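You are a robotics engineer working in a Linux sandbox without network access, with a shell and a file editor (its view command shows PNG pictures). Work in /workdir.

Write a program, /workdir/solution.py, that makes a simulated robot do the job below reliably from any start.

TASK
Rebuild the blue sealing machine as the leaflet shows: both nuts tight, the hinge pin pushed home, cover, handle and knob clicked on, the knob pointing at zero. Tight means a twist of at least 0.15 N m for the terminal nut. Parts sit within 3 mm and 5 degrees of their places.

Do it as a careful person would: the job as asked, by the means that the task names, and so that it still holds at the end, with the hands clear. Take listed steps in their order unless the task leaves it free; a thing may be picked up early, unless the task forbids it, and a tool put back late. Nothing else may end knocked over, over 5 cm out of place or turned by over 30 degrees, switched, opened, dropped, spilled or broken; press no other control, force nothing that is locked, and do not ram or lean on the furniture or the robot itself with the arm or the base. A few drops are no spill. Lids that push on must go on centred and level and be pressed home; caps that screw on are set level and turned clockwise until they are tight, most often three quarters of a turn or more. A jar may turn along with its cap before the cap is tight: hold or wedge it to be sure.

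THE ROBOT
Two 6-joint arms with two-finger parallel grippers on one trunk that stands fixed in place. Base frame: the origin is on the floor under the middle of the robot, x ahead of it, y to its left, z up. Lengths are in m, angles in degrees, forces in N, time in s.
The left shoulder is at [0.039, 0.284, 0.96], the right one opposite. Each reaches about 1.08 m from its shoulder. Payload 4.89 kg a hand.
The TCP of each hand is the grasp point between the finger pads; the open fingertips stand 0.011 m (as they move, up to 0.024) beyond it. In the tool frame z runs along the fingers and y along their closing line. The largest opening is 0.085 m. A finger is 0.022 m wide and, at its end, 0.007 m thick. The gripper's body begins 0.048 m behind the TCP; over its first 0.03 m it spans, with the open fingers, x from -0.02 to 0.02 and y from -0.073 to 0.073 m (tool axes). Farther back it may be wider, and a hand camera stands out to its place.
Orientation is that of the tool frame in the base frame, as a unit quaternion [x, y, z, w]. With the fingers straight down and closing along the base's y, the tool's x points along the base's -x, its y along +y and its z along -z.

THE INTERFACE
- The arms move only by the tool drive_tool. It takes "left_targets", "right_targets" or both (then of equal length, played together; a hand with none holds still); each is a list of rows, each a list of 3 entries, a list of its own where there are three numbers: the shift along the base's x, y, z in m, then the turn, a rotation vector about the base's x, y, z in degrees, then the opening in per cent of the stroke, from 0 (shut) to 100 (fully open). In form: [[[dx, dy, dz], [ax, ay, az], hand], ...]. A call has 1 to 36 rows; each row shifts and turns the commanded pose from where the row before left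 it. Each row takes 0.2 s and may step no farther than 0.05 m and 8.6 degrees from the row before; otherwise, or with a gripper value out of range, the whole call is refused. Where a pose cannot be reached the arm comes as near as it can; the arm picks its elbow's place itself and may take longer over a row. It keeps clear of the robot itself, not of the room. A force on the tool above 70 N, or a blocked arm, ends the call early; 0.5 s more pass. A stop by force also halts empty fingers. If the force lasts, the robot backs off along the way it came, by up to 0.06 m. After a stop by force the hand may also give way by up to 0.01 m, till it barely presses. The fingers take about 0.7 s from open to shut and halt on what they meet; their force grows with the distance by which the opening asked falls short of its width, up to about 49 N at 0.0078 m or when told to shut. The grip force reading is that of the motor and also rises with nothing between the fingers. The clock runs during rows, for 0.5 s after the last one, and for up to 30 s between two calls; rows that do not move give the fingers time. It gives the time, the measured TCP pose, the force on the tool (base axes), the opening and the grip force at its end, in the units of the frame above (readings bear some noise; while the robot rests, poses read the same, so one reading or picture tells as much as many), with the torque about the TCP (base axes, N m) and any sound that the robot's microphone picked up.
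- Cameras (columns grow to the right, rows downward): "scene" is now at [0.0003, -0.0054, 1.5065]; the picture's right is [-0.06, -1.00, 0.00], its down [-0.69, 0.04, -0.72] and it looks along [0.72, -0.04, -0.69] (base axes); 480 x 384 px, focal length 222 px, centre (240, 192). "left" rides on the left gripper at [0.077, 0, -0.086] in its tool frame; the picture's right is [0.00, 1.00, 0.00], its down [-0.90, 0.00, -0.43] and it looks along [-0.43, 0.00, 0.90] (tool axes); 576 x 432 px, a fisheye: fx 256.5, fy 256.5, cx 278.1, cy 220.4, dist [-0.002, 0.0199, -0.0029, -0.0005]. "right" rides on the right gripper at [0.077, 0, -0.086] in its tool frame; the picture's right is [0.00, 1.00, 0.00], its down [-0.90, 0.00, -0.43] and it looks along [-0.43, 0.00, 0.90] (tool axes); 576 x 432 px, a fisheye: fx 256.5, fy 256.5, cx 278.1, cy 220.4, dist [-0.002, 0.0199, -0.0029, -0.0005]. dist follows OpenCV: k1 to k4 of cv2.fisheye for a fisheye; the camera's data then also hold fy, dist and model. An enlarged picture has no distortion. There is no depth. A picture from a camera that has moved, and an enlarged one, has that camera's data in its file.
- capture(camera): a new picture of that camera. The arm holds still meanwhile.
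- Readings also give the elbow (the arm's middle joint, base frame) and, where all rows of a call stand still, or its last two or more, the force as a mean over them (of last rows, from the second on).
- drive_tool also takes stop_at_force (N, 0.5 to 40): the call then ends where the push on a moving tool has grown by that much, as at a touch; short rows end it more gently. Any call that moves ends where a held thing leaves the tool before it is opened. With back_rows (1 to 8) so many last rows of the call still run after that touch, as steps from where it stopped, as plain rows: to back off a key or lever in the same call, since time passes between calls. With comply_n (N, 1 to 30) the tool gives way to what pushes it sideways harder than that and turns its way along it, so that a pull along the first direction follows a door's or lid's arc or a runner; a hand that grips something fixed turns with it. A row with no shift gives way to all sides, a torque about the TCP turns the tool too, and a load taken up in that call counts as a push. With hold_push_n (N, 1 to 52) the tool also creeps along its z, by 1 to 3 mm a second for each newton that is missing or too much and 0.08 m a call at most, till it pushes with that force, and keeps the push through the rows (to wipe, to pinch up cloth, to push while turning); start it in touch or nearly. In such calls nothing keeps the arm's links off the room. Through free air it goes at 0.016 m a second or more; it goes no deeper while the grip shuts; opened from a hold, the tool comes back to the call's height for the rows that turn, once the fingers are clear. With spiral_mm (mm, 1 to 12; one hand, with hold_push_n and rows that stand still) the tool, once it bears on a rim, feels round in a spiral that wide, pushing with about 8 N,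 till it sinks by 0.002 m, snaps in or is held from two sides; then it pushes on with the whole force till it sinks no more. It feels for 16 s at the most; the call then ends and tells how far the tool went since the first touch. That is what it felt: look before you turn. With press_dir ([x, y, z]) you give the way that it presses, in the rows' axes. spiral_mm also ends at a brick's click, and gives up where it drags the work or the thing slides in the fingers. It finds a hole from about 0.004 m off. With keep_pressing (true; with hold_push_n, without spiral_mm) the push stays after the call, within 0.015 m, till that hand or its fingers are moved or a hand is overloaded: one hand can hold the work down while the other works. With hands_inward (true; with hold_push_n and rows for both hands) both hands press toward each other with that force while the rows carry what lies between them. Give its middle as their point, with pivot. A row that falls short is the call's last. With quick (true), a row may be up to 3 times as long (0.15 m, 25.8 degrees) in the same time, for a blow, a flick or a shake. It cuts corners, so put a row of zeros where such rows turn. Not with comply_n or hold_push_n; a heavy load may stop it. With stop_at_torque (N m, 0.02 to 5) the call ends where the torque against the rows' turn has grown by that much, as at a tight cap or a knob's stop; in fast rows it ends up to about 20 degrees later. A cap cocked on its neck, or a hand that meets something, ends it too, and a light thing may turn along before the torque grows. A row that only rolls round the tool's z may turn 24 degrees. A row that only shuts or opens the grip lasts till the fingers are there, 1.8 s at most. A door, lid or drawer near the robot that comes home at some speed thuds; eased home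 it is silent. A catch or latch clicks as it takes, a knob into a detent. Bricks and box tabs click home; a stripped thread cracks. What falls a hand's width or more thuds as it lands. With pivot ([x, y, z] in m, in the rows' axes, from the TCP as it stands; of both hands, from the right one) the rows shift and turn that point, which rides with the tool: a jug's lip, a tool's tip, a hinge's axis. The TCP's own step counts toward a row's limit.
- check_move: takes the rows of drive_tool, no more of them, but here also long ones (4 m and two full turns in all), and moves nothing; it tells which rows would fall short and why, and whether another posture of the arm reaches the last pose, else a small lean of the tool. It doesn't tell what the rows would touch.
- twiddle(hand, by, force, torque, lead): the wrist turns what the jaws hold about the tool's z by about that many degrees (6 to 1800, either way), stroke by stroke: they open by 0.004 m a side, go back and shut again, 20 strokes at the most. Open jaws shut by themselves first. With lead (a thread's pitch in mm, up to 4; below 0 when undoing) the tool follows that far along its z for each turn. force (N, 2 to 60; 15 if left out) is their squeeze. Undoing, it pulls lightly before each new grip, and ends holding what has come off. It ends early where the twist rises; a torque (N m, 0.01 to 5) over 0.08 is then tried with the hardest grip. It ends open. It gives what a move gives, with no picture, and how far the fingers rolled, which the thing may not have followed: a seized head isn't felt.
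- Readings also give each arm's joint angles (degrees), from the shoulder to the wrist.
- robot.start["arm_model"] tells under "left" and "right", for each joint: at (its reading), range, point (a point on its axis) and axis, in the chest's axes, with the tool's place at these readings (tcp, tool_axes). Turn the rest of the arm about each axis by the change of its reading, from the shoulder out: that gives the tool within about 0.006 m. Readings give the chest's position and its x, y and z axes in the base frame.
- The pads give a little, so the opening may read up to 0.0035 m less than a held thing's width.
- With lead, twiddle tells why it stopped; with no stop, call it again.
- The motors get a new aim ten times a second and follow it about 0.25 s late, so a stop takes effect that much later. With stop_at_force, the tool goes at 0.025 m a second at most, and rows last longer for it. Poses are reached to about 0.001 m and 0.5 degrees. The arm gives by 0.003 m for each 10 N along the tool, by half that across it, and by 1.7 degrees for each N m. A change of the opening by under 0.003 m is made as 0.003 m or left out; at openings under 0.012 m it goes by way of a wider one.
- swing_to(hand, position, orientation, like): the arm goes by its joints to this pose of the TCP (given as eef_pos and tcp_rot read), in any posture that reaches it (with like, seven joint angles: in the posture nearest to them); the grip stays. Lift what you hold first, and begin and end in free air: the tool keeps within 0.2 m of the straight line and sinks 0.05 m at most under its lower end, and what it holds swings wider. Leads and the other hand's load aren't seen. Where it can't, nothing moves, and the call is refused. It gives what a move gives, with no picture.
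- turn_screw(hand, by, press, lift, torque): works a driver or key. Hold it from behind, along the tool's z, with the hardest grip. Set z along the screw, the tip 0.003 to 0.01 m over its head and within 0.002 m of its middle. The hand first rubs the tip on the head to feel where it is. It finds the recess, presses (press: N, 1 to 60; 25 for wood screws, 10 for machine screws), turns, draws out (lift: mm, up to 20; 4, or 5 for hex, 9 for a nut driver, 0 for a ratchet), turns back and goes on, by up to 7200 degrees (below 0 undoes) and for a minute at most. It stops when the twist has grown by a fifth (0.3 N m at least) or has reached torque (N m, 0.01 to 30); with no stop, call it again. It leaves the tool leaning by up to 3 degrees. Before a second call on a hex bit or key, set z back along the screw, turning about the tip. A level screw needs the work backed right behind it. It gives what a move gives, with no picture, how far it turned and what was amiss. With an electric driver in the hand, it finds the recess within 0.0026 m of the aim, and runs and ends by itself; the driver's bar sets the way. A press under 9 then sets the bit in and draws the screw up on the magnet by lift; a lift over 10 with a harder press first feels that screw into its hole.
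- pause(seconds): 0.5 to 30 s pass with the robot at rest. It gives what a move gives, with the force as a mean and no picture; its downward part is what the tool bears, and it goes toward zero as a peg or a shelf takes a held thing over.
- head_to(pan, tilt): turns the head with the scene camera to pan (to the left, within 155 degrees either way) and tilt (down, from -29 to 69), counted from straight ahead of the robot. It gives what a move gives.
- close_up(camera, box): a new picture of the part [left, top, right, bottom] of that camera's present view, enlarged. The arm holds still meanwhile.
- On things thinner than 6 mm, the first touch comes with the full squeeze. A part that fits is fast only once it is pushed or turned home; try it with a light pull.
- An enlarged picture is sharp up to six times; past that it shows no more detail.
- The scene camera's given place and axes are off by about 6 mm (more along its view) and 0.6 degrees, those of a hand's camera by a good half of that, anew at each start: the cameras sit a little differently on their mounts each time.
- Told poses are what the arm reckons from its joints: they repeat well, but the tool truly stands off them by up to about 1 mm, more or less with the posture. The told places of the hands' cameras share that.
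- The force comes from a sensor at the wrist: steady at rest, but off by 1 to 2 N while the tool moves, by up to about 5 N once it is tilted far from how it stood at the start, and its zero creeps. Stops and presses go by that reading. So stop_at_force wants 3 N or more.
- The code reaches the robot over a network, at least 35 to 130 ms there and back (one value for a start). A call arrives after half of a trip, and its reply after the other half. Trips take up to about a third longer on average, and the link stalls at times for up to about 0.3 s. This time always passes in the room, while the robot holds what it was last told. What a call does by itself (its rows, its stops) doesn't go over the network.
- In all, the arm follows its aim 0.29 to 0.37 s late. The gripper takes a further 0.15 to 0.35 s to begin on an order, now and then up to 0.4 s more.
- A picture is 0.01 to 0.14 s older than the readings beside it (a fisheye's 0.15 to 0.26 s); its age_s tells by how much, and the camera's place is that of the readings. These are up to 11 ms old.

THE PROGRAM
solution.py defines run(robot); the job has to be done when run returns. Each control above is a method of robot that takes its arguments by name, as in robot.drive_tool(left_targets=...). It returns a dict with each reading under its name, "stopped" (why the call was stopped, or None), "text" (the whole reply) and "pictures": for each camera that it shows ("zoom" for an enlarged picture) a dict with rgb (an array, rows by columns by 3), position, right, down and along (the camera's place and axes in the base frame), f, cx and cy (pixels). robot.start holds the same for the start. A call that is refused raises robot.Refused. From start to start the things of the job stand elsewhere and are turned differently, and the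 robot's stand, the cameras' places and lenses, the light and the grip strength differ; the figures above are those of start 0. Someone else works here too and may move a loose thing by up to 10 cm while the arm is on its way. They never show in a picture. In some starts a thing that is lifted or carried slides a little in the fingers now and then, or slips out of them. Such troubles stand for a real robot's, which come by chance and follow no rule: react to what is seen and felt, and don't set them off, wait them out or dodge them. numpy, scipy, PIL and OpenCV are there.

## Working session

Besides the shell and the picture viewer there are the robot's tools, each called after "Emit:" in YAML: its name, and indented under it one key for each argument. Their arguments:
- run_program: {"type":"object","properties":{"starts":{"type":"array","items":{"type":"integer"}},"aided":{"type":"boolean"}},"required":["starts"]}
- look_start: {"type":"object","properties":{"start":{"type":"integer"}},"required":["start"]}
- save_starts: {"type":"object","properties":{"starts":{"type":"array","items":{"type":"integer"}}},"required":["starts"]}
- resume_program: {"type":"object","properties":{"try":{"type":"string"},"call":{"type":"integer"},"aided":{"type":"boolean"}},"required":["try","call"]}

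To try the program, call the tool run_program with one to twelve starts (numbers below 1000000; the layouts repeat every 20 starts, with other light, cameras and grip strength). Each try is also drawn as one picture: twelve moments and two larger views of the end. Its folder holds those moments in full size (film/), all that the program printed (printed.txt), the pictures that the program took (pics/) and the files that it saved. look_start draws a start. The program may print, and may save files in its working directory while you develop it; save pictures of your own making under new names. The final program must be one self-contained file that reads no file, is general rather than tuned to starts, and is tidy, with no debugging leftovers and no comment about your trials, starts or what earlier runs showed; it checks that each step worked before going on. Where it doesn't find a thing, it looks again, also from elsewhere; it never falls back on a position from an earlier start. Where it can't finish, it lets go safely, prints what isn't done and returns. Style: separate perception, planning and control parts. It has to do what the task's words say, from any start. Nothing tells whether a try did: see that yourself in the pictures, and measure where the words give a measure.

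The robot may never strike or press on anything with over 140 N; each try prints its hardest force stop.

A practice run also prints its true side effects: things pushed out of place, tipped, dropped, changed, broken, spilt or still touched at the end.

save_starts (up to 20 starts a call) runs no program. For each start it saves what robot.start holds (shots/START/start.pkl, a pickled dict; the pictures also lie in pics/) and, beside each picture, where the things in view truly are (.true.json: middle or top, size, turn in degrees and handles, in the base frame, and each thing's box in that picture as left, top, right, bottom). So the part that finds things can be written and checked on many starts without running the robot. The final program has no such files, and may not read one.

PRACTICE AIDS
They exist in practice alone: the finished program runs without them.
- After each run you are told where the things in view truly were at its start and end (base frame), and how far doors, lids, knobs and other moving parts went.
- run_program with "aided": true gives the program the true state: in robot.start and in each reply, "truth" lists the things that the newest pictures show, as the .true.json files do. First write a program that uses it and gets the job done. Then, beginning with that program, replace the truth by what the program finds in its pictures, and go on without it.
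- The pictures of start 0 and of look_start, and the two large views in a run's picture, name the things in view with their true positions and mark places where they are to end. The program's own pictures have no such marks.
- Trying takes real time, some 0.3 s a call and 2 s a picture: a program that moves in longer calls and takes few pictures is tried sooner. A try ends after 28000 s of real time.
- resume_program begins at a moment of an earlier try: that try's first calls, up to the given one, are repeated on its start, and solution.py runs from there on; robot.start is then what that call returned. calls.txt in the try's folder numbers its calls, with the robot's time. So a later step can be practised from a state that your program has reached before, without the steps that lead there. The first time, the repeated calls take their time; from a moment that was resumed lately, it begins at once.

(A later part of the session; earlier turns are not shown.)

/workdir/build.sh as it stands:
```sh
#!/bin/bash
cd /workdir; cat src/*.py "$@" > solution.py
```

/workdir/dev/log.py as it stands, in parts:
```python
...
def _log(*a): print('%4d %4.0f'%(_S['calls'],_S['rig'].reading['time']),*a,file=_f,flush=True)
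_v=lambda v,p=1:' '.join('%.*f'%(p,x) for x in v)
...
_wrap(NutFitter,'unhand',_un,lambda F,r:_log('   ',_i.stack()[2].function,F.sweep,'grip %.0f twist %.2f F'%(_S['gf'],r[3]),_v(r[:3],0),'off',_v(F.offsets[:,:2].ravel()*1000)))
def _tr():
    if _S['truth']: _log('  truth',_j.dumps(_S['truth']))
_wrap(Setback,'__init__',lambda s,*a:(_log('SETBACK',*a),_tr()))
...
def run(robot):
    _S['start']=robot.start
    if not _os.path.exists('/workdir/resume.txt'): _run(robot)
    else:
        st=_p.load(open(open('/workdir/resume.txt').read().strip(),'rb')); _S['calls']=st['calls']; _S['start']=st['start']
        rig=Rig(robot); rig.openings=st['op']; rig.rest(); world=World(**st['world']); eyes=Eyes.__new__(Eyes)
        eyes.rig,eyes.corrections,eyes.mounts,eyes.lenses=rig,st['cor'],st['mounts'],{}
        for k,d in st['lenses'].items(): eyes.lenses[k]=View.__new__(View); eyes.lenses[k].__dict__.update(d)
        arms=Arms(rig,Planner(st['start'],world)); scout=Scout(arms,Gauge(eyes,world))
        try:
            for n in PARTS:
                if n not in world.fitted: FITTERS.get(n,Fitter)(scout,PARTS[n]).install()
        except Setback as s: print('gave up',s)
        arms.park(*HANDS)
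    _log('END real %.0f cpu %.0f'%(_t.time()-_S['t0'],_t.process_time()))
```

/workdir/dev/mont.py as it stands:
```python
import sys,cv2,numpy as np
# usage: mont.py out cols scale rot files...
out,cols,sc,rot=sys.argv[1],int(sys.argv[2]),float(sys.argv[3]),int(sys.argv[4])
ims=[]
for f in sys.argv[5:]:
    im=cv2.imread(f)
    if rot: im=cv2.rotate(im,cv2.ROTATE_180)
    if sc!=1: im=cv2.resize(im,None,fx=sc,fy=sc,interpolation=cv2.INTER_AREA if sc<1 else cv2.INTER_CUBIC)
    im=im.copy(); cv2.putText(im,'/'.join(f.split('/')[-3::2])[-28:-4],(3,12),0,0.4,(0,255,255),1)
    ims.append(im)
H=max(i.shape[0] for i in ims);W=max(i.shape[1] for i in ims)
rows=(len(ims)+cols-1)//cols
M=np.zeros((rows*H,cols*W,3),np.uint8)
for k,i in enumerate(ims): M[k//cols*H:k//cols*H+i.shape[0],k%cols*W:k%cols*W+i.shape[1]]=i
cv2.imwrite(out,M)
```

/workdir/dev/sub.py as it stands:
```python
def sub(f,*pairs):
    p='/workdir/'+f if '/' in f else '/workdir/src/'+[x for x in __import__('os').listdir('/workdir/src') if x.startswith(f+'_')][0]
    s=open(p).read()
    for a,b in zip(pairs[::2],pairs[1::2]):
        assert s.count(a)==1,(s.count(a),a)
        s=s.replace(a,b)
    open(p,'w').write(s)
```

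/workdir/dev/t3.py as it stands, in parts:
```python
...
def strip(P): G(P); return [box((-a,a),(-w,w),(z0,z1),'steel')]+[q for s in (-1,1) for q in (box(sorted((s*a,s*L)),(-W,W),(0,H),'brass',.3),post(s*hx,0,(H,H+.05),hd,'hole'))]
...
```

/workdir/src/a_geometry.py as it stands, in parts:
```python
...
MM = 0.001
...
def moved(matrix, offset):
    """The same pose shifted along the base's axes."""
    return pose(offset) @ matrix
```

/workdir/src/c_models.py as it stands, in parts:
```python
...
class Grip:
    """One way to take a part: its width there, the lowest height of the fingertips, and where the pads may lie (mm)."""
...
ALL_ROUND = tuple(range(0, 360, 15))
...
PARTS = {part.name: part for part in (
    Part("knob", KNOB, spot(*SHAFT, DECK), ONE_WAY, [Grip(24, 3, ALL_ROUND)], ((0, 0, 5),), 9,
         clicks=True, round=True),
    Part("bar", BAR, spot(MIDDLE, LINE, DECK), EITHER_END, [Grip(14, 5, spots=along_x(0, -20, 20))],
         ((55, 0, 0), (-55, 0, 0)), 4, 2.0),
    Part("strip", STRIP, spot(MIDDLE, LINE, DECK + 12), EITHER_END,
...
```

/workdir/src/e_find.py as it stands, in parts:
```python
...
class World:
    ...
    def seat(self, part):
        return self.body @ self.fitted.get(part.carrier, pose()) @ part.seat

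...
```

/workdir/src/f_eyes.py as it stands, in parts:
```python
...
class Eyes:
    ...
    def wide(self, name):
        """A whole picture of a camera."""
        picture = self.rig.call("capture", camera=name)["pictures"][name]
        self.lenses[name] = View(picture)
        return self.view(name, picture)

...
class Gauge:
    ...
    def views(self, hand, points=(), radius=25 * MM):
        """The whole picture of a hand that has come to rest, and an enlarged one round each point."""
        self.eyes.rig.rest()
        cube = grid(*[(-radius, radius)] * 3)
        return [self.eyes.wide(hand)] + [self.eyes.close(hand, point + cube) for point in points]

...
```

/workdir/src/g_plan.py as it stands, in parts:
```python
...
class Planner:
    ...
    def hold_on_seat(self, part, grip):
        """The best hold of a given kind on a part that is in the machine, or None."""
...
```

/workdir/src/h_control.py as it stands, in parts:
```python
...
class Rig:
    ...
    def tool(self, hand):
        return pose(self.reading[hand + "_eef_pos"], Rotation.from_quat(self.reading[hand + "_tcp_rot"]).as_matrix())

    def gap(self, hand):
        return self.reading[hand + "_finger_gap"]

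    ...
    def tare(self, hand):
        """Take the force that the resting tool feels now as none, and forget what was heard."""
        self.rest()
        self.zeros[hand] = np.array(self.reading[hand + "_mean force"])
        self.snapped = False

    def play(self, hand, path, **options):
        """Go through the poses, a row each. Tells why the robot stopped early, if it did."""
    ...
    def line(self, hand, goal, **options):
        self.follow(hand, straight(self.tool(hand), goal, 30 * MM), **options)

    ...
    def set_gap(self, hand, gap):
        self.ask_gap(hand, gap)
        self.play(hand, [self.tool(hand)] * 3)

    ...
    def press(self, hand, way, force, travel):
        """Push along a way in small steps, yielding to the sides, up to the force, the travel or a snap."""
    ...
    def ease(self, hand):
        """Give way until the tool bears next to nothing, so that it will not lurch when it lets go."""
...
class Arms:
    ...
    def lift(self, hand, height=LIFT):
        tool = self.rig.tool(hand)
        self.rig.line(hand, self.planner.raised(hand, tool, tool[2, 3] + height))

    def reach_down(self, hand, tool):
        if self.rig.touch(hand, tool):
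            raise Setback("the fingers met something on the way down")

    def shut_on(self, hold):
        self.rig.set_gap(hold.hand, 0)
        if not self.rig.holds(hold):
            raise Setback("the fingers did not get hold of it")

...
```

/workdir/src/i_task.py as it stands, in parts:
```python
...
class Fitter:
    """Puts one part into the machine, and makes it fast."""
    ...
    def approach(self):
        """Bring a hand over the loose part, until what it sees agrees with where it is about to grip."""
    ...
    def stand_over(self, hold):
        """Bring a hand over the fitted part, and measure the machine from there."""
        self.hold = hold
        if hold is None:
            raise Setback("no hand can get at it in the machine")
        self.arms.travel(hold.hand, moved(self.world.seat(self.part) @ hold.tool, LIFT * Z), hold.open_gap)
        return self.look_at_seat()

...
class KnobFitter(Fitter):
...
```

```bash
cd /workdir; cat > lg <<'E'
#!/bin/bash
# lg RUN [all]: log without press traces / truth
if [ "$2" = all ]; then grep -v '   truth' /workdir/runs/$1/log.txt; else grep -v '^ *[0-9]\+ \+[0-9]\+       ' /workdir/runs/$1/log.txt | grep -v '   truth'; fi | cut -c1-170
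E
chmod +x lg; tail -qn1 runs/029_*/log.txt; ./lg 029_start4 | head -60; echo; ./lg 029_start5 | sed -n 18,50p
```

```text
 685 1074 END real 2180 cpu 50
 262  358 END real 591 cpu 36
 353  567 END real 766 cpu 50
   9   13    f001_calibrate d -1.6 -1.3 4.2 -0.1 -0.0 -0.1 sup 0.84 n 480
  16   22    f002_calibrate d -4.9 2.9 3.1 -0.2 -0.2 0.5 sup 0.87 n 424
  18   22    f003_fit_body d -0.0 0.3 -0.1 0.2 0.1 0.1 sup 0.82 n 392
  18   22    f004_find_leaflet d -19.6 -34.0 0.7 0.0 0.0 -2.5 sup 0.96 n 30
  18   22    f005_find_leaflet d 2.1 4.4 0.4 0.0 0.0 0.3 sup 0.93 n 65
  21   33    f006_fit_body d 0.0 0.0 0.0 0.0 -0.0 -0.0 sup 0.88 n 304
  28   38  find arm 0.645 -0.296 0.728 -88
  28   38  find strip 0.646 0.033 0.745 83
  28   38  find bar 0.636 0.211 0.729 87
  28   38  find cover 0.726 0.208 0.729 66
  28   38  find handle 0.956 0.149 0.729 75
  28   38  find pin 0.754 -0.322 0.754 -89
  28   38  find knob 0.794 -0.412 0.729 8
  28   38  find first nut 0.786 0.122 0.729 -4
  28   38  find second nut 0.869 0.180 0.729 1
  28   38 ===== knob real 67 cpu 19
  28   38  plan right lean 0 yaw 0 at 0 0 8 cost 0.0 src 0.794 -0.412 0.729 8 
  32   60    f007_loose d 0.7 -1.2 0.7 0.0 -0.0 -0.2 sup 0.87 n 39
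  35   62    f008_loose d -0.1 -0.2 -0.3 0.0 0.0 -0.4 sup 0.88 n 39
  37   66   shut gap 24.0 force 49
  42   74    f009_held d 0.1 -0.0 0.4 0.0 -1.4 -5.3 sup 0.66 n 172
  42   74    f010_machine d 0.4 -0.3 0.2 0.0 -0.0 0.1 sup 0.83 n 235
  46   77    f011_held d 0.1 -0.5 -0.3 0.0 0.9 -2.0 sup 0.73 n 156
  46   77    f012_machine d -0.1 -0.3 -0.3 0.0 -0.0 -0.0 sup 0.82 n 225
  48   80   aligned -0.15 -0.17 0.36
  60   93    ! drive_tool stopped: None heard: snap
  69  101    f013_machine d 0.3 0.2 0.5 0.0 -0.1 -0.0 sup 0.89 n 332
  69  101    f014_fitted d -0.1 -0.0 0.3 -0.4 -0.2 -2.7 sup 0.84 n 144
  74  113    f015_machine d -0.6 0.1 -0.1 -0.1 0.0 0.0 sup 0.79 n 563
  78  123   shut gap 23.6 force 49
  87  131    f016_machine d 0.3 0.4 -0.2 -0.0 0.1 -0.0 sup 0.78 n 616
  87  131    f017_fitted d 0.2 -0.2 0.1 -0.7 -0.7 0.6 sup 0.92 n 124
  87  131 ===== bar real 220 cpu 23
  87  131  plan right lean 0 yaw 0 at 0 0 10 cost 0.0 src 0.636 0.211 0.729 87 
  90  136    f018_loose d -7.0 11.1 -0.5 0.0 -0.0 -2.4 sup 0.17 n 84
  90  136  find bar NONE
  98  144  find bar 0.610 0.147 0.728 87
  98  144  plan right lean 0 yaw 0 at 0 0 10 cost 0.0 src 0.610 0.147 0.728 87 
 101  152    f019_loose d 1.2 1.0 -0.1 -0.0 0.0 0.1 sup 0.95 n 58
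 104  154    f020_loose d -0.2 -0.1 0.3 0.0 0.0 -0.0 sup 0.95 n 62
 106  158   shut gap 13.9 force 49
 113  168    f021_held d -3.6 -0.5 1.2 -0.0 -1.3 0.0 sup 0.78 n 215
 113  168    f022_machine d 0.3 -0.7 0.5 -0.2 0.0 -0.0 sup 0.79 n 427
 120  179   aligned -0.11 -0.23 0.20 0.21 -0.24 0.25
 132  188    f023_held d 1.5 0.2 -2.1 -0.0 -1.0 -0.0 sup 0.80 n 212
 132  188    f024_machine d -0.0 0.1 0.1 -0.2 -0.0 -0.0 sup 0.81 n 444
 137  196   aligned 0.16 0.07 -0.21 0.19 0.07 -0.55
 149  208    f025_machine d 0.1 -0.0 -0.3 0.0 -0.0 -0.0 sup 0.85 n 504
 149  208    f026_fitted d 1.0 0.7 -2.6 0.0 -2.0 -0.0 sup 0.93 n 104
 149  208 ===== strip real 345 cpu 28
 149  208  plan right lean 0 yaw 0 at 0 0 3 cost 0.0 src 0.646 0.033 0.745 83 
 153  217    f027_loose d 0.0 -0.7 0.3 -0.0 -0.1 -0.0 sup 0.85 n 273
 153  217    f028_loose d -0.2 0.0 0.1 -0.0 -0.0 -0.0 sup 0.86 n 179
 156  220    f029_loose d -0.1 0.3 0.1 -0.0 -0.1 0.1 sup 0.85 n 277
 156  220    f030_loose d -0.1 0.0 0.1 0.0 -0.0 -0.0 sup 0.86 n 184
 158  224   shut gap 4.8 force 46
 159  225    ! drive_tool stopped: stopped in row 2 (right hand): the held thing left the tool; the commanded pose is now the measured one heard: None
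 159  225 SETBACK the right arm was stopped (stopped in row 2 (right hand): the held thing left the tool; the commanded pose is now the measured one)
 168  233  find strip 0.646 0.033 0.746 83
 168  233  plan right lean 0 yaw 0 at 0 0 3 cost 0.0 src 0.646 0.033 0.746 83 

  37   52  plan right lean -10 yaw 150 at 0 0 9 cost 0.2 src 0.823 -0.389 0.730 162 
  41   68    f008_loose d -1.5 -0.2 -0.7 -0.0 0.0 3.3 sup 0.95 n 42
  44   70    f009_loose d -0.2 0.2 -0.5 -0.0 -0.0 -0.5 sup 0.96 n 41
  46   74   shut gap 24.0 force 48
  52   82    f010_held d -0.4 -0.3 -0.2 0.0 1.0 1.5 sup 0.87 n 165
  52   82    f011_machine d 0.2 0.1 -0.2 -0.0 0.2 -0.0 sup 0.79 n 449
  54   85   aligned 0.10 -0.08 -0.34
  81  116    f012_machine d 0.0 -0.3 -0.3 -0.0 -0.0 0.1 sup 0.84 n 503
 116  152    f013_machine d -0.2 -0.2 0.2 0.0 -0.0 0.0 sup 0.86 n 511
 116  152    f014_fitted d 0.2 0.1 1.5 -0.1 0.4 2.9 sup 0.90 n 138
 120  158    f015_machine d 0.3 0.1 -0.1 0.1 0.0 -0.0 sup 0.88 n 307
 124  165   shut gap 24.0 force 48
 130  171    f016_machine d 0.3 0.0 -0.0 0.1 0.0 -0.0 sup 0.87 n 346
 130  171    f017_fitted d -0.0 -0.0 1.7 -0.2 0.7 0.9 sup 0.89 n 137
 130  171 ===== bar real 277 cpu 18
 130  171  plan right lean 0 yaw 0 at 0 0 10 cost 0.0 src 0.646 -0.020 0.729 74 
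 133  175    f018_loose d -0.1 0.4 -0.3 -0.0 -0.0 0.0 sup 0.90 n 56
 136  178    f019_loose d 0.4 0.2 -0.1 -0.0 0.0 0.0 sup 0.90 n 60
 138  182   shut gap 13.9 force 48
 139  183    ! drive_tool stopped: stopped in row 2 (right hand): the held thing left the tool; the commanded pose is now the measured one heard: None
 139  183 SETBACK the right arm was stopped (stopped in row 2 (right hand): the held thing left the tool; the commanded pose is now the measured one)
 140  185    ! drive_tool stopped: None heard: thud, thud
 149  192  find bar NONE
 152  200  find bar NONE
 155  204  find bar NONE
 158  208  find bar NONE
 161  213  find bar NONE
 166  225  find bar NONE
 170  233  find bar NONE
 176  247  find bar NONE
 176  247 SETBACK it is nowhere in sight
 184  255  find bar NONE
 188  264  find bar NONE
```

```bash
cd /workdir && ./lg 029_start5 all | awk '$1>=54 && $1<=116' | cut -c1-110; ./lg 029_start4 | sed -n 61,90p; sed -n 136,142p runs/029_start5/calls.txt; ls runs/029_start5 runs/029_start5/film | head -70 | tr '\n' ' '
```

```text
  54   85   aligned 0.10 -0.08 -0.34
  56   87       -0.1 -0.3 9.5 0.2 -0.0 0.0 F 1 -0 0 M 0.08 0.18 0.07 gap 24.0
  57   88       -0.2 -0.2 7.7 0.2 -0.0 0.0 F -0 -0 -1 M 0.11 0.02 0.04 gap 24.0
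  58   89       -0.1 -0.4 5.6 0.2 -0.0 0.0 F -0 -0 -0 M 0.07 0.04 0.04 gap 24.0
  59   90       -0.0 -0.5 3.8 0.2 -0.0 0.0 F -1 -0 -0 M 0.11 -0.04 0.02 gap 24.0
  60   91       0.1 -0.3 1.8 0.2 -0.0 0.0 F -1 0 -0 M 0.07 0.06 0.04 gap 24.0
  61   92       -0.0 -0.3 0.7 0.2 -0.0 0.0 F -0 -0 2 M 0.10 0.07 0.04 gap 24.0
  62   93       -0.0 -0.4 0.6 0.1 -0.1 0.0 F -1 -0 4 M 0.08 0.06 0.04 gap 24.0
  63   94       0.0 -0.4 0.6 -0.0 -0.2 0.0 F -1 -0 7 M 0.09 0.03 0.03 gap 24.0
  64   95       0.0 -0.4 0.5 -0.1 -0.2 0.0 F -2 -0 10 M 0.11 0.06 0.03 gap 24.0
  65   96       0.1 -0.4 0.4 -0.2 -0.3 0.0 F -2 -1 13 M 0.10 0.10 0.04 gap 24.0
  66   97       0.1 -0.5 0.4 -0.3 -0.3 0.0 F -4 -1 17 M 0.11 0.07 0.04 gap 24.0
  67   98       0.1 -0.4 0.3 -0.4 -0.4 0.1 F -1 1 20 M 0.15 0.00 0.03 gap 24.0
  68   99       0.1 -0.5 0.3 -0.5 -0.5 0.0 F -2 0 23 M 0.12 0.05 0.04 gap 24.0
  69  100       0.1 -0.5 0.3 -0.5 -0.5 0.0 F -2 -0 24 M 0.14 0.07 0.04 gap 24.0
  70  101       0.1 -0.5 0.2 -0.6 -0.5 0.0 F -3 -0 26 M 0.09 0.04 0.04 gap 24.0
  71  102        F 2 0 16 M 0.15 -0.02 0.03 gap 24.0
  72  103        F 1 -0 10 M 0.11 -0.01 0.04 gap 24.0
  73  104        F 2 -0 6 M 0.13 -0.05 0.02 gap 24.0
  74  105        F 1 0 3 M 0.11 0.02 0.03 gap 24.0
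  75  106        F 0 0 1 M 0.08 0.05 0.03 gap 24.0
  81  116    f012_machine d 0.0 -0.3 -0.3 -0.0 -0.0 0.1 sup 0.84 n 503
  85  122        F 0 -0 -0 M 0.06 0.00 0.04 gap 0.0
  86  122        F 0 -0 1 M 0.06 0.04 0.03 gap 0.0
  87  124        F 0 -0 1 M 0.04 0.02 0.04 gap 0.0
  88  124        F 0 0 0 M 0.01 0.00 0.04 gap 0.0
  89  126        F -0 0 4 M 0.02 0.06 0.04 gap 0.0
  90  126        F -0 -0 6 M 0.03 0.10 0.05 gap 0.0
  91  128        F -1 -1 10 M 0.02 0.13 0.04 gap 0.0
  92  128        F -2 -2 11 M -0.01 0.25 0.02 gap 0.0
  93  130        F -1 1 14 M 0.03 0.21 0.03 gap 0.0
  94  130        F -3 -2 18 M -0.01 0.27 0.01 gap 0.0
  95  132        F -3 -0 21 M 0.04 0.28 0.04 gap 0.0
  96  132        F -3 -1 24 M 0.07 0.36 0.03 gap 0.0
  97  134        F -2 -1 27 M 0.06 0.25 0.04 gap 0.0
  98  134        F -2 -1 31 M 0.03 0.36 0.03 gap 0.0
  99  136        F -3 -2 34 M 0.03 0.35 0.03 gap 0.0
 100  136        F -3 -0 37 M 0.07 0.37 0.02 gap 0.0
 101  138        F -1 -1 40 M 0.05 0.38 0.03 gap 0.0
 102  138        F -4 -1 43 M 0.03 0.45 0.02 gap 0.0
 103  140        F -3 -1 46 M 0.03 0.44 0.03 gap 0.0
 104  140        F -3 -2 50 M 0.01 0.48 0.03 gap 0.0
 105  142        F -1 -1 51 M 0.07 0.36 0.03 gap 0.0
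 106  142        F -2 -3 53 M 0.07 0.39 0.05 gap 0.0
 107  144        F 4 2 30 M 0.15 0.14 0.02 gap 0.0
 108  144        F 4 2 17 M 0.16 -0.02 0.02 gap 0.0
 109  146        F 4 1 11 M 0.19 0.07 0.04 gap 0.0
 110  146        F 3 1 8 M 0.16 0.08 0.04 gap 0.0
 111  148        F 1 1 6 M 0.13 0.11 0.04 gap 0.0
 116  152    f013_machine d -0.2 -0.2 0.2 0.0 -0.0 0.0 sup 0.86 n 511
 116  152    f014_fitted d 0.2 0.1 1.5 -0.1 0.4 2.9 sup 0.90 n 138
 171  241    f031_loose d -0.1 -1.7 0.1 -0.0 -0.0 0.1 sup 0.69 n 270
 171  241    f032_loose d -0.0 -0.0 0.0 -0.0 -0.0 -0.0 sup 0.83 n 178
 174  244    f033_loose d 0.1 0.1 -0.4 0.0 -0.0 -0.1 sup 0.71 n 278
 174  244    f034_loose d -0.2 -0.0 0.1 0.0 -0.0 0.0 sup 0.82 n 187
 176  248   shut gap 4.8 force 46
 183  258    f035_held d 0.8 -0.3 -0.4 -0.0 0.2 -0.1 sup 0.81 n 409
 183  258    f036_machine d -0.3 -0.0 0.3 0.0 0.0 0.0 sup 0.70 n 255
 188  266   aligned 0.15 -0.30 -0.11 0.06 -0.30 0.18
 208  286    f037_machine d 0.4 0.0 0.2 -0.1 0.0 -0.1 sup 0.67 n 298
 208  286    f038_fitted d -1.2 -0.2 -2.5 0.1 4.0 0.2 sup 0.77 n 144
 208  286 SETBACK it does not sit in its place
 210  290  plan right lean 0 yaw 0 at 0 0 3 cost 0.0 src 0.788 -0.090 0.789 -93 
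 213  293    f039_loose d 0.5 0.1 -0.8 0.0 -0.0 0.0 sup 0.87 n 77
 216  296    f040_loose d 0.3 -0.1 -0.6 0.0 -0.0 0.0 sup 0.87 n 70
 218  300 SETBACK the fingers did not get hold of it
 220  303  plan right lean 0 yaw 0 at 0 0 3 cost 0.0 src 0.788 -0.091 0.787 -93 
 223  306    f041_loose d -0.1 0.3 -0.3 0.0 -0.0 0.0 sup 0.86 n 65
 226  308    f042_loose d -0.1 -0.5 0.1 0.0 -0.0 -0.2 sup 0.86 n 62
 228  312 SETBACK the fingers did not get hold of it
 230  315  plan right lean 0 yaw 0 at 0 0 3 cost 0.0 src 0.788 -0.091 0.787 -93 
 233  318    f043_loose d -0.1 0.3 0.4 0.0 -0.0 0.2 sup 0.87 n 71
 236  321    f044_loose d 0.1 0.1 -0.1 0.0 -0.0 -0.0 sup 0.87 n 71
 238  325 SETBACK the fingers did not get hold of it
 240  328  plan right lean 0 yaw 0 at 0 0 3 cost 0.0 src 0.788 -0.091 0.787 -93 
 243  331    f045_loose d -0.1 -0.1 0.2 0.0 -0.0 -0.1 sup 0.87 n 71
 246  333    f046_loose d 0.3 0.0 -0.3 0.0 -0.0 0.0 sup 0.89 n 67
 248  337 SETBACK the fingers did not get hold of it
 250  340  plan right lean 0 yaw 0 at 0 0 3 cost 0.0 src 0.788 -0.091 0.787 -93 
 253  344    f047_loose d -0.1 -0.2 0.3 0.0 -0.0 -0.1 sup 0.87 n 72
 256  346    f048_loose d 0.1 0.2 -0.2 0.0 -0.0 -0.0 sup 0.86 n 72
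136 177.8 s capture
137 179.8 s drive_tool
138 181.8 s drive_tool
139 183.2 s drive_tool
140 184.9 s drive_tool
141 186.2 s drive_tool
142 190.6 s drive_tool
runs/029_start5: calls.txt f001_calibrate.jpg f001_calibrate.pkl f002_calibrate.jpg f002_calibrate.pkl f003_calibrate.jpg f003_calibrate.pkl f004_fit_body.jpg f004_fit_body.pkl f005_find_leaflet.jpg f005_find_leaflet.pkl f006_find_leaflet.jpg f006_find_leaflet.pkl f007_fit_body.jpg f007_fit_body.pkl f008_loose.jpg f008_loose.pkl f009_loose.jpg f009_loose.pkl f010_held.jpg f010_held.pkl f011_machine.jpg f011_machine.pkl f012_machine.jpg f012_machine.pkl f013_machine.jpg f013_machine.pkl f014_fitted.jpg f014_fitted.pkl f015_machine.jpg f015_machine.pkl f016_machine.jpg f016_machine.pkl f017_fitted.jpg f017_fitted.pkl f018_loose.jpg f018_loose.pkl f019_loose.jpg f019_loose.pkl film film.png log.txt pics printed.txt solution.py state_bar.pkl state_knob.pkl  runs/029_start5/film: 00_0s.png 01_24s.png 02_51s.png 03_85s.png 04_108s.png 05_136s.png 06_178s.png 07_231s.png 08_294s.png 09_379s.png 10_466s.png 11_567s.png 
```

```bash
cd /workdir && ./lg 029_start11 | grep -v run_down | sed -n 16,200p | cut -c1-120;  ./lg 029_start11 | grep run_down | awk 'NR%4==0'
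```

```text
  30   40 ===== knob real 65 cpu 14
  30   40  plan right lean 10 yaw 90 at 0 0 9 cost 0.2 src 0.794 -0.417 0.729 165 
  33   55    f007_loose d -2.3 0.4 -0.4 -0.0 0.0 7.5 sup 0.90 n 41
  36   57    f008_loose d -0.1 -0.0 0.4 -0.0 0.0 -0.0 sup 0.85 n 38
  38   61   shut gap 23.9 force 39
  43   70    f009_held d -0.4 0.2 0.4 0.1 -0.2 -0.1 sup 0.84 n 155
  43   70    f010_machine d -0.1 0.5 0.4 0.1 0.1 0.0 sup 0.79 n 279
  47   75   aligned -0.04 0.15 -0.65
  62   90    ! drive_tool stopped: None heard: snap
  72   98    f011_machine d -0.1 -0.1 0.0 0.1 0.1 -0.0 sup 0.85 n 507
  72   98    f012_fitted d -0.1 -0.3 0.2 -0.6 0.0 0.0 sup 0.91 n 126
  72   98 ===== bar real 161 cpu 16
  79  104  find bar NONE
  82  113  find bar NONE
  86  121  find bar NONE
  91  136  find bar 0.974 0.245 0.730 155
  91  136  plan left lean 20 yaw 0 at 0 0 12 cost 1.0 src 0.974 0.245 0.730 -25 STAGE
  95  145    f013_loose d -2.1 0.8 -0.6 0.0 0.1 0.0 sup 0.92 n 60
  98  148    f014_loose d 0.1 -0.1 -0.2 0.0 0.1 -0.0 sup 0.94 n 67
 100  152   shut gap 14.0 force 39
 105  158    f015_held d 1.0 -0.3 0.3 -0.0 -0.8 0.2 sup 0.92 n 70
 117  171  plan right lean 20 yaw 0 at 0 0 12 cost 1.0 src 0.776 0.121 0.729 120 
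 123  184    f016_loose d -2.8 0.3 0.5 -0.0 0.0 -0.0 sup 0.91 n 60
 126  186    f017_loose d -0.6 -0.2 -0.1 -0.0 0.0 0.1 sup 0.93 n 64
 128  190   shut gap 14.0 force 39
 135  197    f018_held d -0.8 -0.0 -0.1 -0.0 -0.1 -0.2 sup 0.76 n 244
 135  197    f019_machine d -0.1 -0.1 -0.1 -0.0 0.2 -0.0 sup 0.82 n 397
 138  202   aligned 0.16 -0.04 -0.34 -0.08 0.00 -0.25
 153  216    f020_machine d -0.3 0.1 0.3 0.1 0.2 -0.0 sup 0.68 n 496
 153  216    f021_fitted d -1.1 -0.2 -2.2 -0.0 1.3 -0.0 sup 0.85 n 92
 153  216 ===== strip real 330 cpu 22
 153  216  plan right lean 20 yaw 0 at 0 0 5 cost 1.0 src 0.750 -0.017 0.746 93 
 156  222    f022_loose d 0.6 -0.4 0.3 0.0 -0.2 0.2 sup 0.86 n 267
 156  222    f023_loose d 0.1 0.0 -0.0 -0.0 -0.0 0.0 sup 0.83 n 163
 159  224    f024_loose d -0.2 0.0 -0.2 0.0 -0.1 0.0 sup 0.83 n 284
 159  224    f025_loose d 0.1 -0.0 -0.1 -0.0 0.0 0.0 sup 0.85 n 173
 161  229   shut gap 4.8 force 37
 167  235    f026_held d 0.8 0.1 -1.5 0.0 -1.3 0.1 sup 0.70 n 402
 167  235    f027_machine d 0.1 0.1 0.1 0.2 0.1 0.1 sup 0.76 n 349
 170  240   aligned -0.07 0.29 0.46 -0.08 0.29 0.67
 191  259    f028_machine d -0.1 0.3 0.1 0.1 0.1 -0.1 sup 0.69 n 369
 191  259    f029_fitted d -0.7 -0.2 -0.6 0.5 0.1 -0.1 sup 0.74 n 226
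 191  259 ===== first nut real 424 cpu 25
 191  259  plan left lean 20 yaw 0 at 0 0 10 cost 1.0 src 0.834 0.099 0.729 6 
 195  272    f030_loose d 0.7 -1.8 0.2 -0.0 -0.0 -0.0 sup 0.86 n 49
 198  274    f031_loose d -0.0 0.1 0.1 -0.0 0.0 -0.0 sup 0.82 n 49
 200  278   shut gap 22.4 force 38
 206  285    f032_held d -0.3 0.1 0.5 -0.1 -0.7 -0.0 sup 0.73 n 143
 206  285    f033_machine d 1.5 0.6 -0.0 -0.0 0.1 0.3 sup 0.83 n 385
 210  290   aligned -0.07 0.26 0.12
 227  308    f034_machine d -0.2 0.3 -0.7 0.1 -0.0 -0.0 sup 0.85 n 270
 326  529   shut gap 22.8 force 38
 333  538     tighten 90 grip 39 twist 0.30 F 0 -2 4 off -0.0 0.7 -0.5 -1.1
 338  541    f035_machine d -0.3 -0.4 -0.1 0.1 -0.1 0.2 sup 0.89 n 273
 338  541    f036_fitted d 0.2 -0.3 0.8 -0.2 -0.1 0.0 sup 0.72 n 143
 338  541 ===== second nut real 974 cpu 29
 338  541  plan right lean 30 yaw 0 at 0 0 11 cost 2.2 src 0.879 0.148 0.729 39 
 342  554    f037_loose d 0.4 -0.1 0.4 -0.0 -0.0 -0.0 sup 0.84 n 48
 345  557    f038_loose d -0.4 -0.2 0.5 -0.0 -0.0 -0.0 sup 0.91 n 48
 347  560   shut gap 22.8 force 39
 352  569    f039_held d -1.1 -0.2 0.5 0.0 -0.6 0.0 sup 0.67 n 167
 352  569    f040_machine d -0.9 -1.7 0.2 0.0 -0.0 -0.0 sup 0.87 n 332
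 353  570   aligned 0.08 0.12 -0.39
 370  591    f041_machine d -0.3 0.3 1.2 -0.0 0.2 0.0 sup 0.74 n 504
 445  782   shut gap 22.4 force 39
 449  787     tighten 120 grip 38 twist 0.21 F -5 -0 2 off -0.0 0.1 -0.2 -0.2
 454  790    f042_machine d 0.2 -0.3 -0.1 0.0 0.2 -0.2 sup 0.77 n 510
 454  790    f043_fitted d -0.1 -0.0 -0.2 -0.1 -0.4 0.0 sup 0.73 n 145
 454  790 ===== cover real 1558 cpu 33
 454  790  plan right lean -30 yaw 0 at 15 0 12 cost 2.8 src 0.791 0.216 0.729 160 
 457  797    f044_loose d 0.7 0.7 0.4 -0.0 -0.0 0.3 sup 1.00 n 54
 460  800    f045_loose d -0.2 -0.2 -0.1 -0.0 -0.0 -0.1 sup 1.00 n 58
 462  803   shut gap 27.2 force 38
 470  818    f046_held d -0.0 -0.2 -0.2 -0.0 0.4 -0.3 sup 0.88 n 203
 470  818    f047_machine d 0.4 -0.4 -0.5 0.0 -0.1 -0.0 sup 0.84 n 67
 475  826   aligned 0.20 -0.23 0.18 0.11 -0.21 0.12
 489  840    ! drive_tool stopped: None heard: snap
 499  848    f048_machine d 0.0 -0.0 -0.5 -0.0 -0.0 -0.1 sup 0.82 n 93
 499  848    f049_fitted d -0.2 0.0 1.4 0.0 -0.8 0.2 sup 0.93 n 118
 499  848 ===== arm real 1677 cpu 37
 499  848  plan right lean 10 yaw 180 at 15 0 25 cost 0.2 src 0.724 -0.265 0.728 -77 
 502  858    f050_loose d 4.8 -0.0 1.5 0.0 -0.1 0.1 sup 0.93 n 142
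 505  861    f051_loose d -5.1 0.1 1.3 0.0 0.2 0.0 sup 0.89 n 144
 508  863    f052_loose d -0.3 0.2 -0.2 0.0 0.1 -0.0 sup 0.89 n 145
 510  867   shut gap 26.0 force 38
 516  877    f053_held d -0.4 -0.0 0.3 0.0 0.1 -0.1 sup 0.80 n 174
 516  877    f054_machine d -0.3 0.3 -0.1 0.1 0.1 0.0 sup 0.72 n 166
 518  880   aligned -0.12 -0.16 -0.15
 543  903    f055_machine d -0.3 0.2 0.2 0.0 0.0 -0.0 sup 0.90 n 82
 543  903    f056_fitted d 0.1 -0.0 1.6 -0.2 -0.6 0.2 sup 0.78 n 234
 543  903 ===== pin real 1776 cpu 41
 543  903  plan right lean 0 yaw 90 at 0 -26 -2 cost 0.0 src 0.862 -0.302 0.754 -116 
 547  912    f057_loose d -0.4 0.9 0.9 0.0 -0.0 -0.2 sup 0.78 n 146
 547  912    f058_loose d -0.5 0.1 0.0 0.0 -0.0 0.2 sup 0.85 n 42
 550  915    f059_loose d 0.4 -0.4 0.2 0.0 -0.1 -0.3 sup 0.78 n 152
 550  915    f060_loose d -0.3 0.0 0.0 0.0 -0.0 0.1 sup 0.84 n 44
 552  919   shut gap 15.5 force 39
 558  924    f061_held d 0.2 -0.1 0.2 0.0 -0.4 0.4 sup 0.90 n 266
 558  924    f062_machine d 0.4 0.2 0.3 0.1 0.0 0.1 sup 0.83 n 145
 562  930   aligned -0.28 0.09 -0.10 -0.24 0.27 0.05
 573  940    f063_machine d -2.5 0.6 -0.4 -0.0 -0.0 -0.2 sup 0.71 n 55
 581  947    f064_machine d 2.8 -0.6 0.5 0.0 0.1 0.1 sup 0.78 n 57
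 589  954    f065_machine d -0.2 -0.1 0.0 0.1 0.1 0.1 sup 0.78 n 87
 600  964    f066_machine d 0.6 0.6 0.1 0.0 0.0 0.3 sup 0.86 n 68
 608  972    f067_machine d -0.6 0.3 -0.5 0.1 0.0 0.1 sup 0.85 n 187
 608  972    f068_fitted d -0.3 10.1 0.1 -0.0 0.0 -0.0 sup 0.96 n 58
 608  972 ===== handle real 1954 cpu 46
 608  972  plan left lean 20 yaw 90 at 0 0 10 cost 3.0 src 0.952 0.132 0.729 -93 
 613  985    f069_loose d -1.5 -1.4 0.4 0.0 0.0 -0.7 sup 0.83 n 78
 616  988    f070_loose d -0.1 0.6 0.2 -0.0 0.0 0.5 sup 0.93 n 68
 618  992   shut gap 68.0 force 38
 624  997    f071_held d 0.4 -0.3 0.3 0.2 -0.2 -0.3 sup 0.74 n 419
 624  997    f072_machine d 1.6 1.2 0.0 0.0 -0.0 0.3 sup 0.81 n 122
 624  997    f073_fitted d -0.4 0.9 -0.7 0.5 -0.1 -0.1 sup 0.88 n 356
 627 1004   aligned -0.05 -0.13 0.80 0.10 -0.16 0.70
 655 1038    f074_machine d -1.8 -1.7 0.0 -0.1 0.0 -0.1 sup 0.82 n 72
 674 1058    ! drive_tool stopped: None heard: snap
 684 1068    f075_machine d -0.1 -0.1 0.1 -0.1 0.0 -0.0 sup 0.82 n 75
 684 1068    f076_fitted d 0.3 -0.3 0.1 -0.6 0.3 0.2 sup 0.93 n 180
 685 1074 END real 2180 cpu 50
 244  345     run_down 90 grip 17 twist 0.03 F 0 -5 1 off -0.1 0.3 0.3 -0.4
 260  382     run_down 90 grip 17 twist 0.01 F -4 4 0 off 0.3 -0.4 0.3 -1.7
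 276  419     run_down 90 grip 18 twist 0.02 F 1 -3 0 off 0.1 0.9 -0.5 -0.4
 292  456     run_down 90 grip 18 twist 0.02 F 1 -1 0 off 0.1 0.7 -0.4 -1.0
 308  491     run_down 90 grip 18 twist 0.03 F 1 -0 0 off 0.0 0.6 -0.5 -1.2
 324  526     run_down 90 grip 18 twist 0.10 F 1 0 0 off 0.0 0.7 -0.6 -1.1
 387  633     run_down 120 grip 18 twist 0.02 F -3 -1 1 off 0.0 0.1 0.1 0.3
 403  676     run_down 120 grip 18 twist 0.03 F 1 1 0 off 0.0 0.0 0.3 0.2
 419  716     run_down 120 grip 18 twist 0.02 F -2 -3 -0 off -0.0 0.1 0.2 0.1
 435  758     run_down 120 grip 18 twist 0.04 F -1 -4 0 off -0.0 0.1 0.1 0.0
```

```bash
cd /workdir && ./lg 029_start4 all | awk '$1>=55 && $1<=60' | cut -c1-110; echo; ./lg 029_start11 all | awk '($1>=54 && $1<=62)||($1>=483&&$1<=489)||($1>=563&&$1<=600&&$1%3==0)||($1>=596&&$1<=599)||($1>=630&&$1<=645)||($1>=668&&$1<=675)' | cut -c1-110; python3 dev/mont.py /tmp/m.png 1 0.8 0 runs/029_start5/f010_held.jpg runs/029_start5/f014_fitted.jpg runs/029_start4/f038_fitted.jpg
```

```text
  55   88       0.3 0.2 1.4 -0.0 0.0 -0.0 F -0 -0 3 M 0.01 -0.02 0.00 gap 23.6
  56   89       0.2 0.2 1.3 -0.1 -0.1 -0.0 F -1 -0 4 M 0.02 0.01 0.00 gap 23.6
  57   90       0.2 0.2 1.3 -0.1 -0.1 -0.0 F -2 -1 7 M 0.00 0.01 0.00 gap 23.6
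  58   91       0.1 0.2 1.2 0.1 0.0 -0.1 F -0 -1 10 M 0.02 0.00 -0.01 gap 23.6
  59   92       -0.0 0.1 1.1 0.1 0.0 -0.1 F -2 -1 14 M -0.03 -0.05 0.00 gap 23.6
  60   93    ! drive_tool stopped: None heard: snap
  60   93       0.0 -0.3 0.1 -0.1 -0.1 -0.0 F -2 -2 15 M -0.01 0.11 0.04 gap 23.6

  54   82       -0.1 -0.0 1.1 0.1 -0.1 0.2 F -1 -0 3 M -0.01 0.05 0.00 gap 23.9
  55   83       -0.1 -0.0 1.1 0.1 -0.1 0.2 F -1 -0 4 M -0.04 0.08 -0.01 gap 23.9
  56   84       -0.2 -0.0 1.1 0.1 -0.1 0.2 F -2 -1 5 M -0.04 0.07 0.00 gap 23.9
  57   85       -0.2 -0.0 1.0 0.1 -0.1 0.2 F -3 -1 9 M -0.04 0.08 0.00 gap 23.9
  58   86       -0.2 0.0 1.0 0.2 -0.1 0.2 F -4 -2 12 M -0.07 0.10 0.00 gap 23.9
  59   87       -0.2 -0.0 0.9 0.6 0.2 0.2 F -1 0 15 M 0.00 0.06 -0.01 gap 23.9
  60   88       -0.2 -0.0 0.9 0.6 0.2 0.2 F -2 0 18 M -0.04 0.07 -0.01 gap 23.9
  61   89       -0.1 -0.2 0.8 0.5 0.3 0.2 F -3 -0 22 M -0.06 0.07 -0.02 gap 23.9
  62   90    ! drive_tool stopped: None heard: snap
  62   90       -0.3 -0.3 -0.3 0.7 0.3 0.2 F -1 -0 23 M -0.01 0.01 0.03 gap 23.9
 483  834       0.2 0.3 2.4 -0.1 -0.0 0.0 F -0 0 -1 M 0.12 0.03 0.02 gap 27.2
 484  835       0.1 0.2 1.1 -0.1 0.3 -0.0 F -0 0 2 M 0.23 0.00 0.04 gap 27.2
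 485  836       0.1 0.4 1.1 0.0 0.5 0.0 F -0 0 4 M 0.27 0.00 0.06 gap 27.2
 486  837       0.1 0.6 1.0 0.0 0.5 0.0 F -1 0 6 M 0.31 0.03 0.05 gap 27.2
 487  838       0.0 0.6 0.9 0.0 0.5 0.0 F -2 0 9 M 0.29 0.07 0.05 gap 27.2
 488  839       0.1 0.5 0.8 0.1 0.6 -0.0 F 0 0 12 M 0.32 0.07 0.04 gap 27.2
 489  840    ! drive_tool stopped: None heard: snap
 489  840       -0.1 0.2 -0.1 0.1 0.7 -0.0 F -3 0 14 M 0.39 0.05 0.06 gap 27.2
 564  932       0.9 -46.7 -0.0 -0.2 -0.1 -0.2 F 1 0 -1 M -0.04 0.07 0.02 gap 15.5
 567  935       0.0 -42.0 0.6 -0.3 0.0 -0.1 F -6 1 0 M 0.01 0.08 0.01 gap 15.5
 570  938       0.0 -37.7 0.6 -0.3 -0.1 -0.1 F -6 1 2 M -0.04 0.01 0.01 gap 15.5
 573  940    f063_machine d -2.5 0.6 -0.4 -0.0 -0.0 -0.2 sup 0.71 n 55
 576  943       2.9 -30.9 0.5 0.1 0.1 0.2 F -5 2 2 M -0.02 -0.01 0.03 gap 15.5
 579  946       2.9 -24.9 0.7 0.1 0.1 0.2 F -5 2 -0 M -0.02 0.15 0.04 gap 15.5
 582  948       -0.3 -22.7 0.2 0.0 0.0 0.1 F -6 1 1 M -0.10 0.10 -0.03 gap 15.5
 585  951       -0.2 -16.5 0.1 0.0 -0.1 0.1 F -6 0 1 M -0.03 0.06 -0.05 gap 15.5
 591  957       -0.1 -7.9 0.1 -0.0 0.0 0.0 F -5 0 0 M 0.00 0.14 -0.03 gap 15.5
 594  959       0.0 -2.1 0.3 -0.0 0.0 0.0 F -6 1 1 M -0.04 0.10 0.00 gap 15.5
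 596  961       0.0 0.9 0.4 -0.2 -0.1 0.0 F -8 1 -0 M -0.09 0.19 0.07 gap 15.5
 597  962       -0.0 0.9 0.3 -0.1 0.0 0.0 F -7 1 0 M -0.03 0.18 0.06 gap 15.5
 598  963       -0.1 1.4 0.5 -0.1 0.0 0.1 F -9 1 1 M -0.06 0.17 0.08 gap 15.5
 600  964    f066_machine d 0.6 0.6 0.1 0.0 0.0 0.3 sup 0.86 n 68
 630 1006       0.2 -0.2 4.6 -0.2 -0.1 -0.1 F 1 -0 -0 M 0.13 0.01 0.07 gap 68.0
 631 1007       0.3 -0.1 2.4 -0.2 -0.1 -0.1 F 0 -0 -0 M 0.10 -0.04 0.06 gap 68.0
 632 1008       0.2 -0.1 1.6 -0.2 -0.1 -0.1 F -0 1 3 M 0.03 -0.07 0.03 gap 68.0
 633 1009       0.3 -0.2 1.6 -0.1 -0.2 -0.1 F -0 0 4 M 0.05 -0.04 0.04 gap 68.0
 634 1010       0.3 -0.2 1.5 -0.1 -0.2 -0.1 F -0 1 5 M 0.04 -0.06 0.04 gap 68.0
 635 1011       0.3 -0.1 1.5 -0.1 -0.2 -0.1 F -0 1 8 M 0.05 0.00 0.03 gap 68.0
 636 1012       0.3 0.1 1.4 0.2 -0.1 -0.2 F -1 1 10 M 0.04 -0.01 0.03 gap 68.0
 637 1013       0.5 0.4 1.3 0.2 -0.3 -0.3 F -1 1 14 M 0.05 0.03 0.03 gap 68.0
 638 1014       0.6 0.3 1.3 0.4 -0.2 -0.3 F 0 1 17 M 0.06 -0.01 0.04 gap 68.0
 639 1015       0.7 0.3 1.2 0.5 -0.2 -0.2 F -0 1 20 M 0.05 0.05 0.04 gap 68.0
 640 1016       0.7 0.7 1.2 0.4 -0.2 -0.3 F -2 2 23 M 0.04 0.09 0.03 gap 68.0
 641 1017       0.6 0.7 1.1 0.5 -0.2 -0.3 F -1 0 24 M 0.08 0.05 0.06 gap 68.0
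 642 1018       0.4 0.8 1.0 0.7 -0.3 -0.3 F -1 0 25 M 0.05 0.06 0.05 gap 68.0
 643 1019       0.5 1.0 1.0 0.6 -0.2 -0.2 F -1 1 27 M 0.12 0.07 0.05 gap 68.0
 644 1020        F 1 -1 18 M 0.10 0.00 0.06 gap 68.0
 645 1021        F 1 0 12 M 0.07 -0.04 0.05 gap 68.0
 668 1053        F -1 -1 17 M 0.02 0.04 0.01 gap 0.0
 669 1054        F -1 -1 19 M 0.01 0.06 0.02 gap 0.0
 670 1054        F -1 -1 22 M 0.03 0.09 0.03 gap 0.0
 671 1056        F -2 -1 25 M 0.04 0.08 0.03 gap 0.0
 672 1056        F -2 0 28 M 0.06 0.06 0.02 gap 0.0
 673 1057        F -3 -2 32 M -0.01 0.11 0.00 gap 0.0
 674 1058    ! drive_tool stopped: None heard: snap
 674 1058        F -0 0 34 M 0.04 0.04 0.03 gap 0.0
 675 1059        F 1 -1 21 M 0.01 0.01 0.05 gap 0.0
```

View /tmp/m.png

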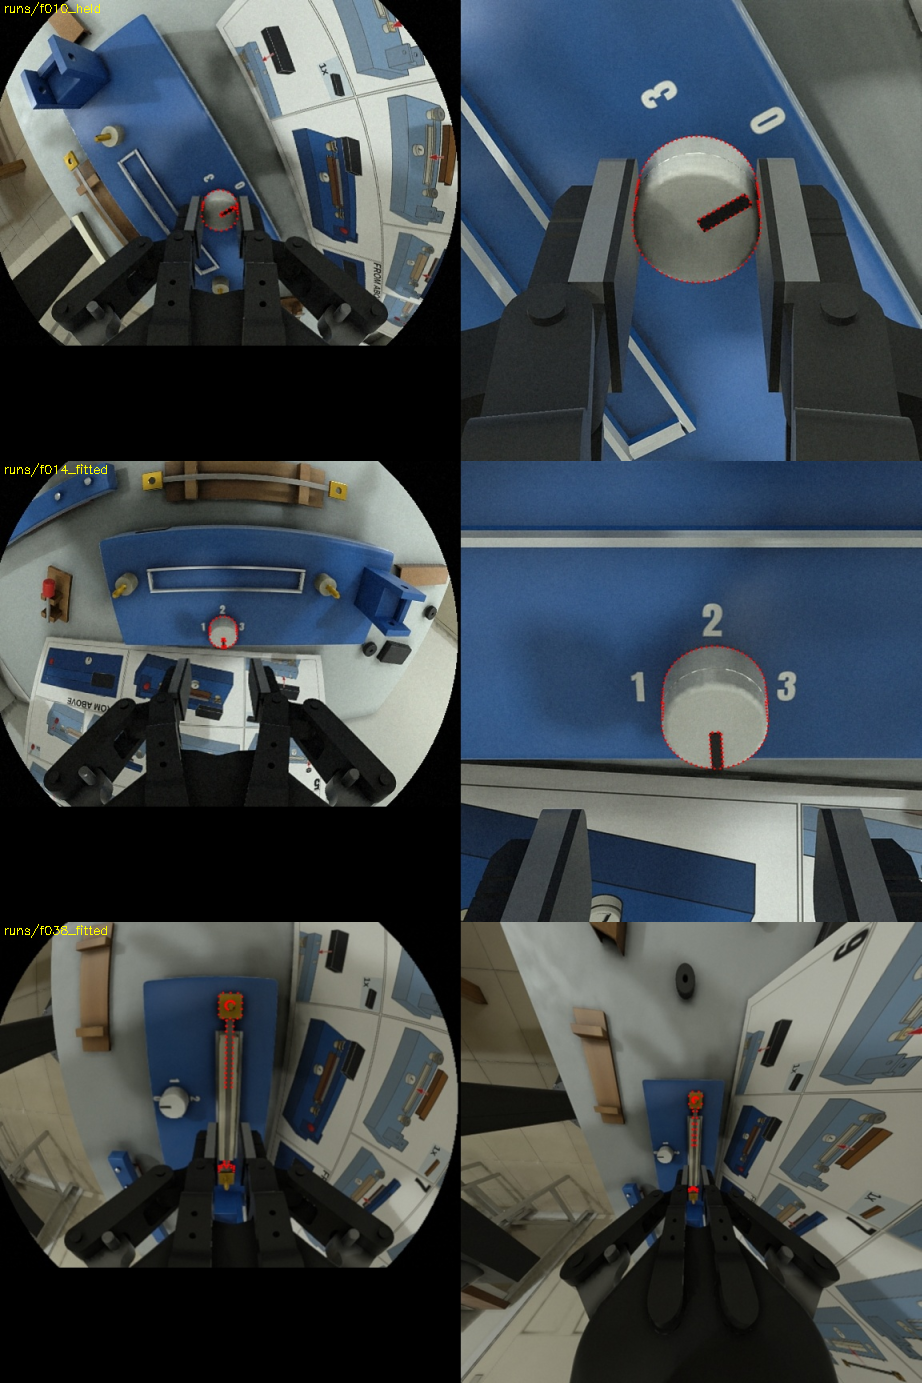

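```bash
cd /workdir && python3 - <<'E'
exec(open('/workdir/dev/sub.py').read())
sub('dev/log.py',"st=_p.load(open(open('/workdir/resume.txt').read().strip(),'rb'));","_w=open('/workdir/resume.txt').read().split(); st=_p.load(open(_w[0],'rb'));",
'''        try:
            for n in PARTS:''','''        if _w[1:]: return exec(open(_w[1]).read(),dict(globals(),**locals()))
        try:
            for n in PARTS:''',
'''    if _S['truth']: _log('  truth',_j.dumps(_S['truth']))''','''    for t in _S['truth']:
        if any(w in t['name'] for w in (words or [_S['fitter'].part.name.split()[-1] if _S['fitter'] else 'body'])): _log('  TRUE',t['name'],_v(t['centre'],3),'yaw',t['yaw'],'tilt',t.get('tilt'),'z',t.get('foot_top_z'))''','def _tr():','def _tr(*words):')
E
cat > dev/e30.py <<'E'
F=KnobFitter(scout,PARTS['knob']); part=F.part
hold=F.planner.hold_on_seat(part,Grip(0,17.3,ALL_ROUND[::3])); F.stand_over(hold); h=hold.hand
_tr('knob')
rig.set_gap(h,0); rig.line(h,moved(world.seat(part)@hold.tool,10*MM*Z)); rig.tare(h); rig.press(h,-Z,64,15*MM); rig.ease(h); arms.lift(h); rig.set_gap(h,.04)
scout.gauge.views(h); _tr('knob')
F=Fitter(scout,PARTS['bar']); F.approach(); h=F.hold.hand; _tr('bar')
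arms.reach_down(h,F.plan.source@F.hold.pick); arms.shut_on(F.hold)
for k in range(14):
    s=rig.play(h,[moved(rig.tool(h),4*MM*Z)]); eyes.wide(h); _log('z %.3f gap %.1f'%(rig.tool(h)[2,3],rig.gap(h)*1000)); _tr('bar')
    if s:
        for j in range(6): eyes.wide(h); _log('t %.2f gap %.1f'%(rig.reading['time'],rig.gap(h)*1000)); _tr('bar')
        break
E
echo /workdir/runs/029_start5/state_bar.pkl /workdir/dev/e30.py > resume.txt; ./build.sh dev/log.py
```

```text
(no output)
```

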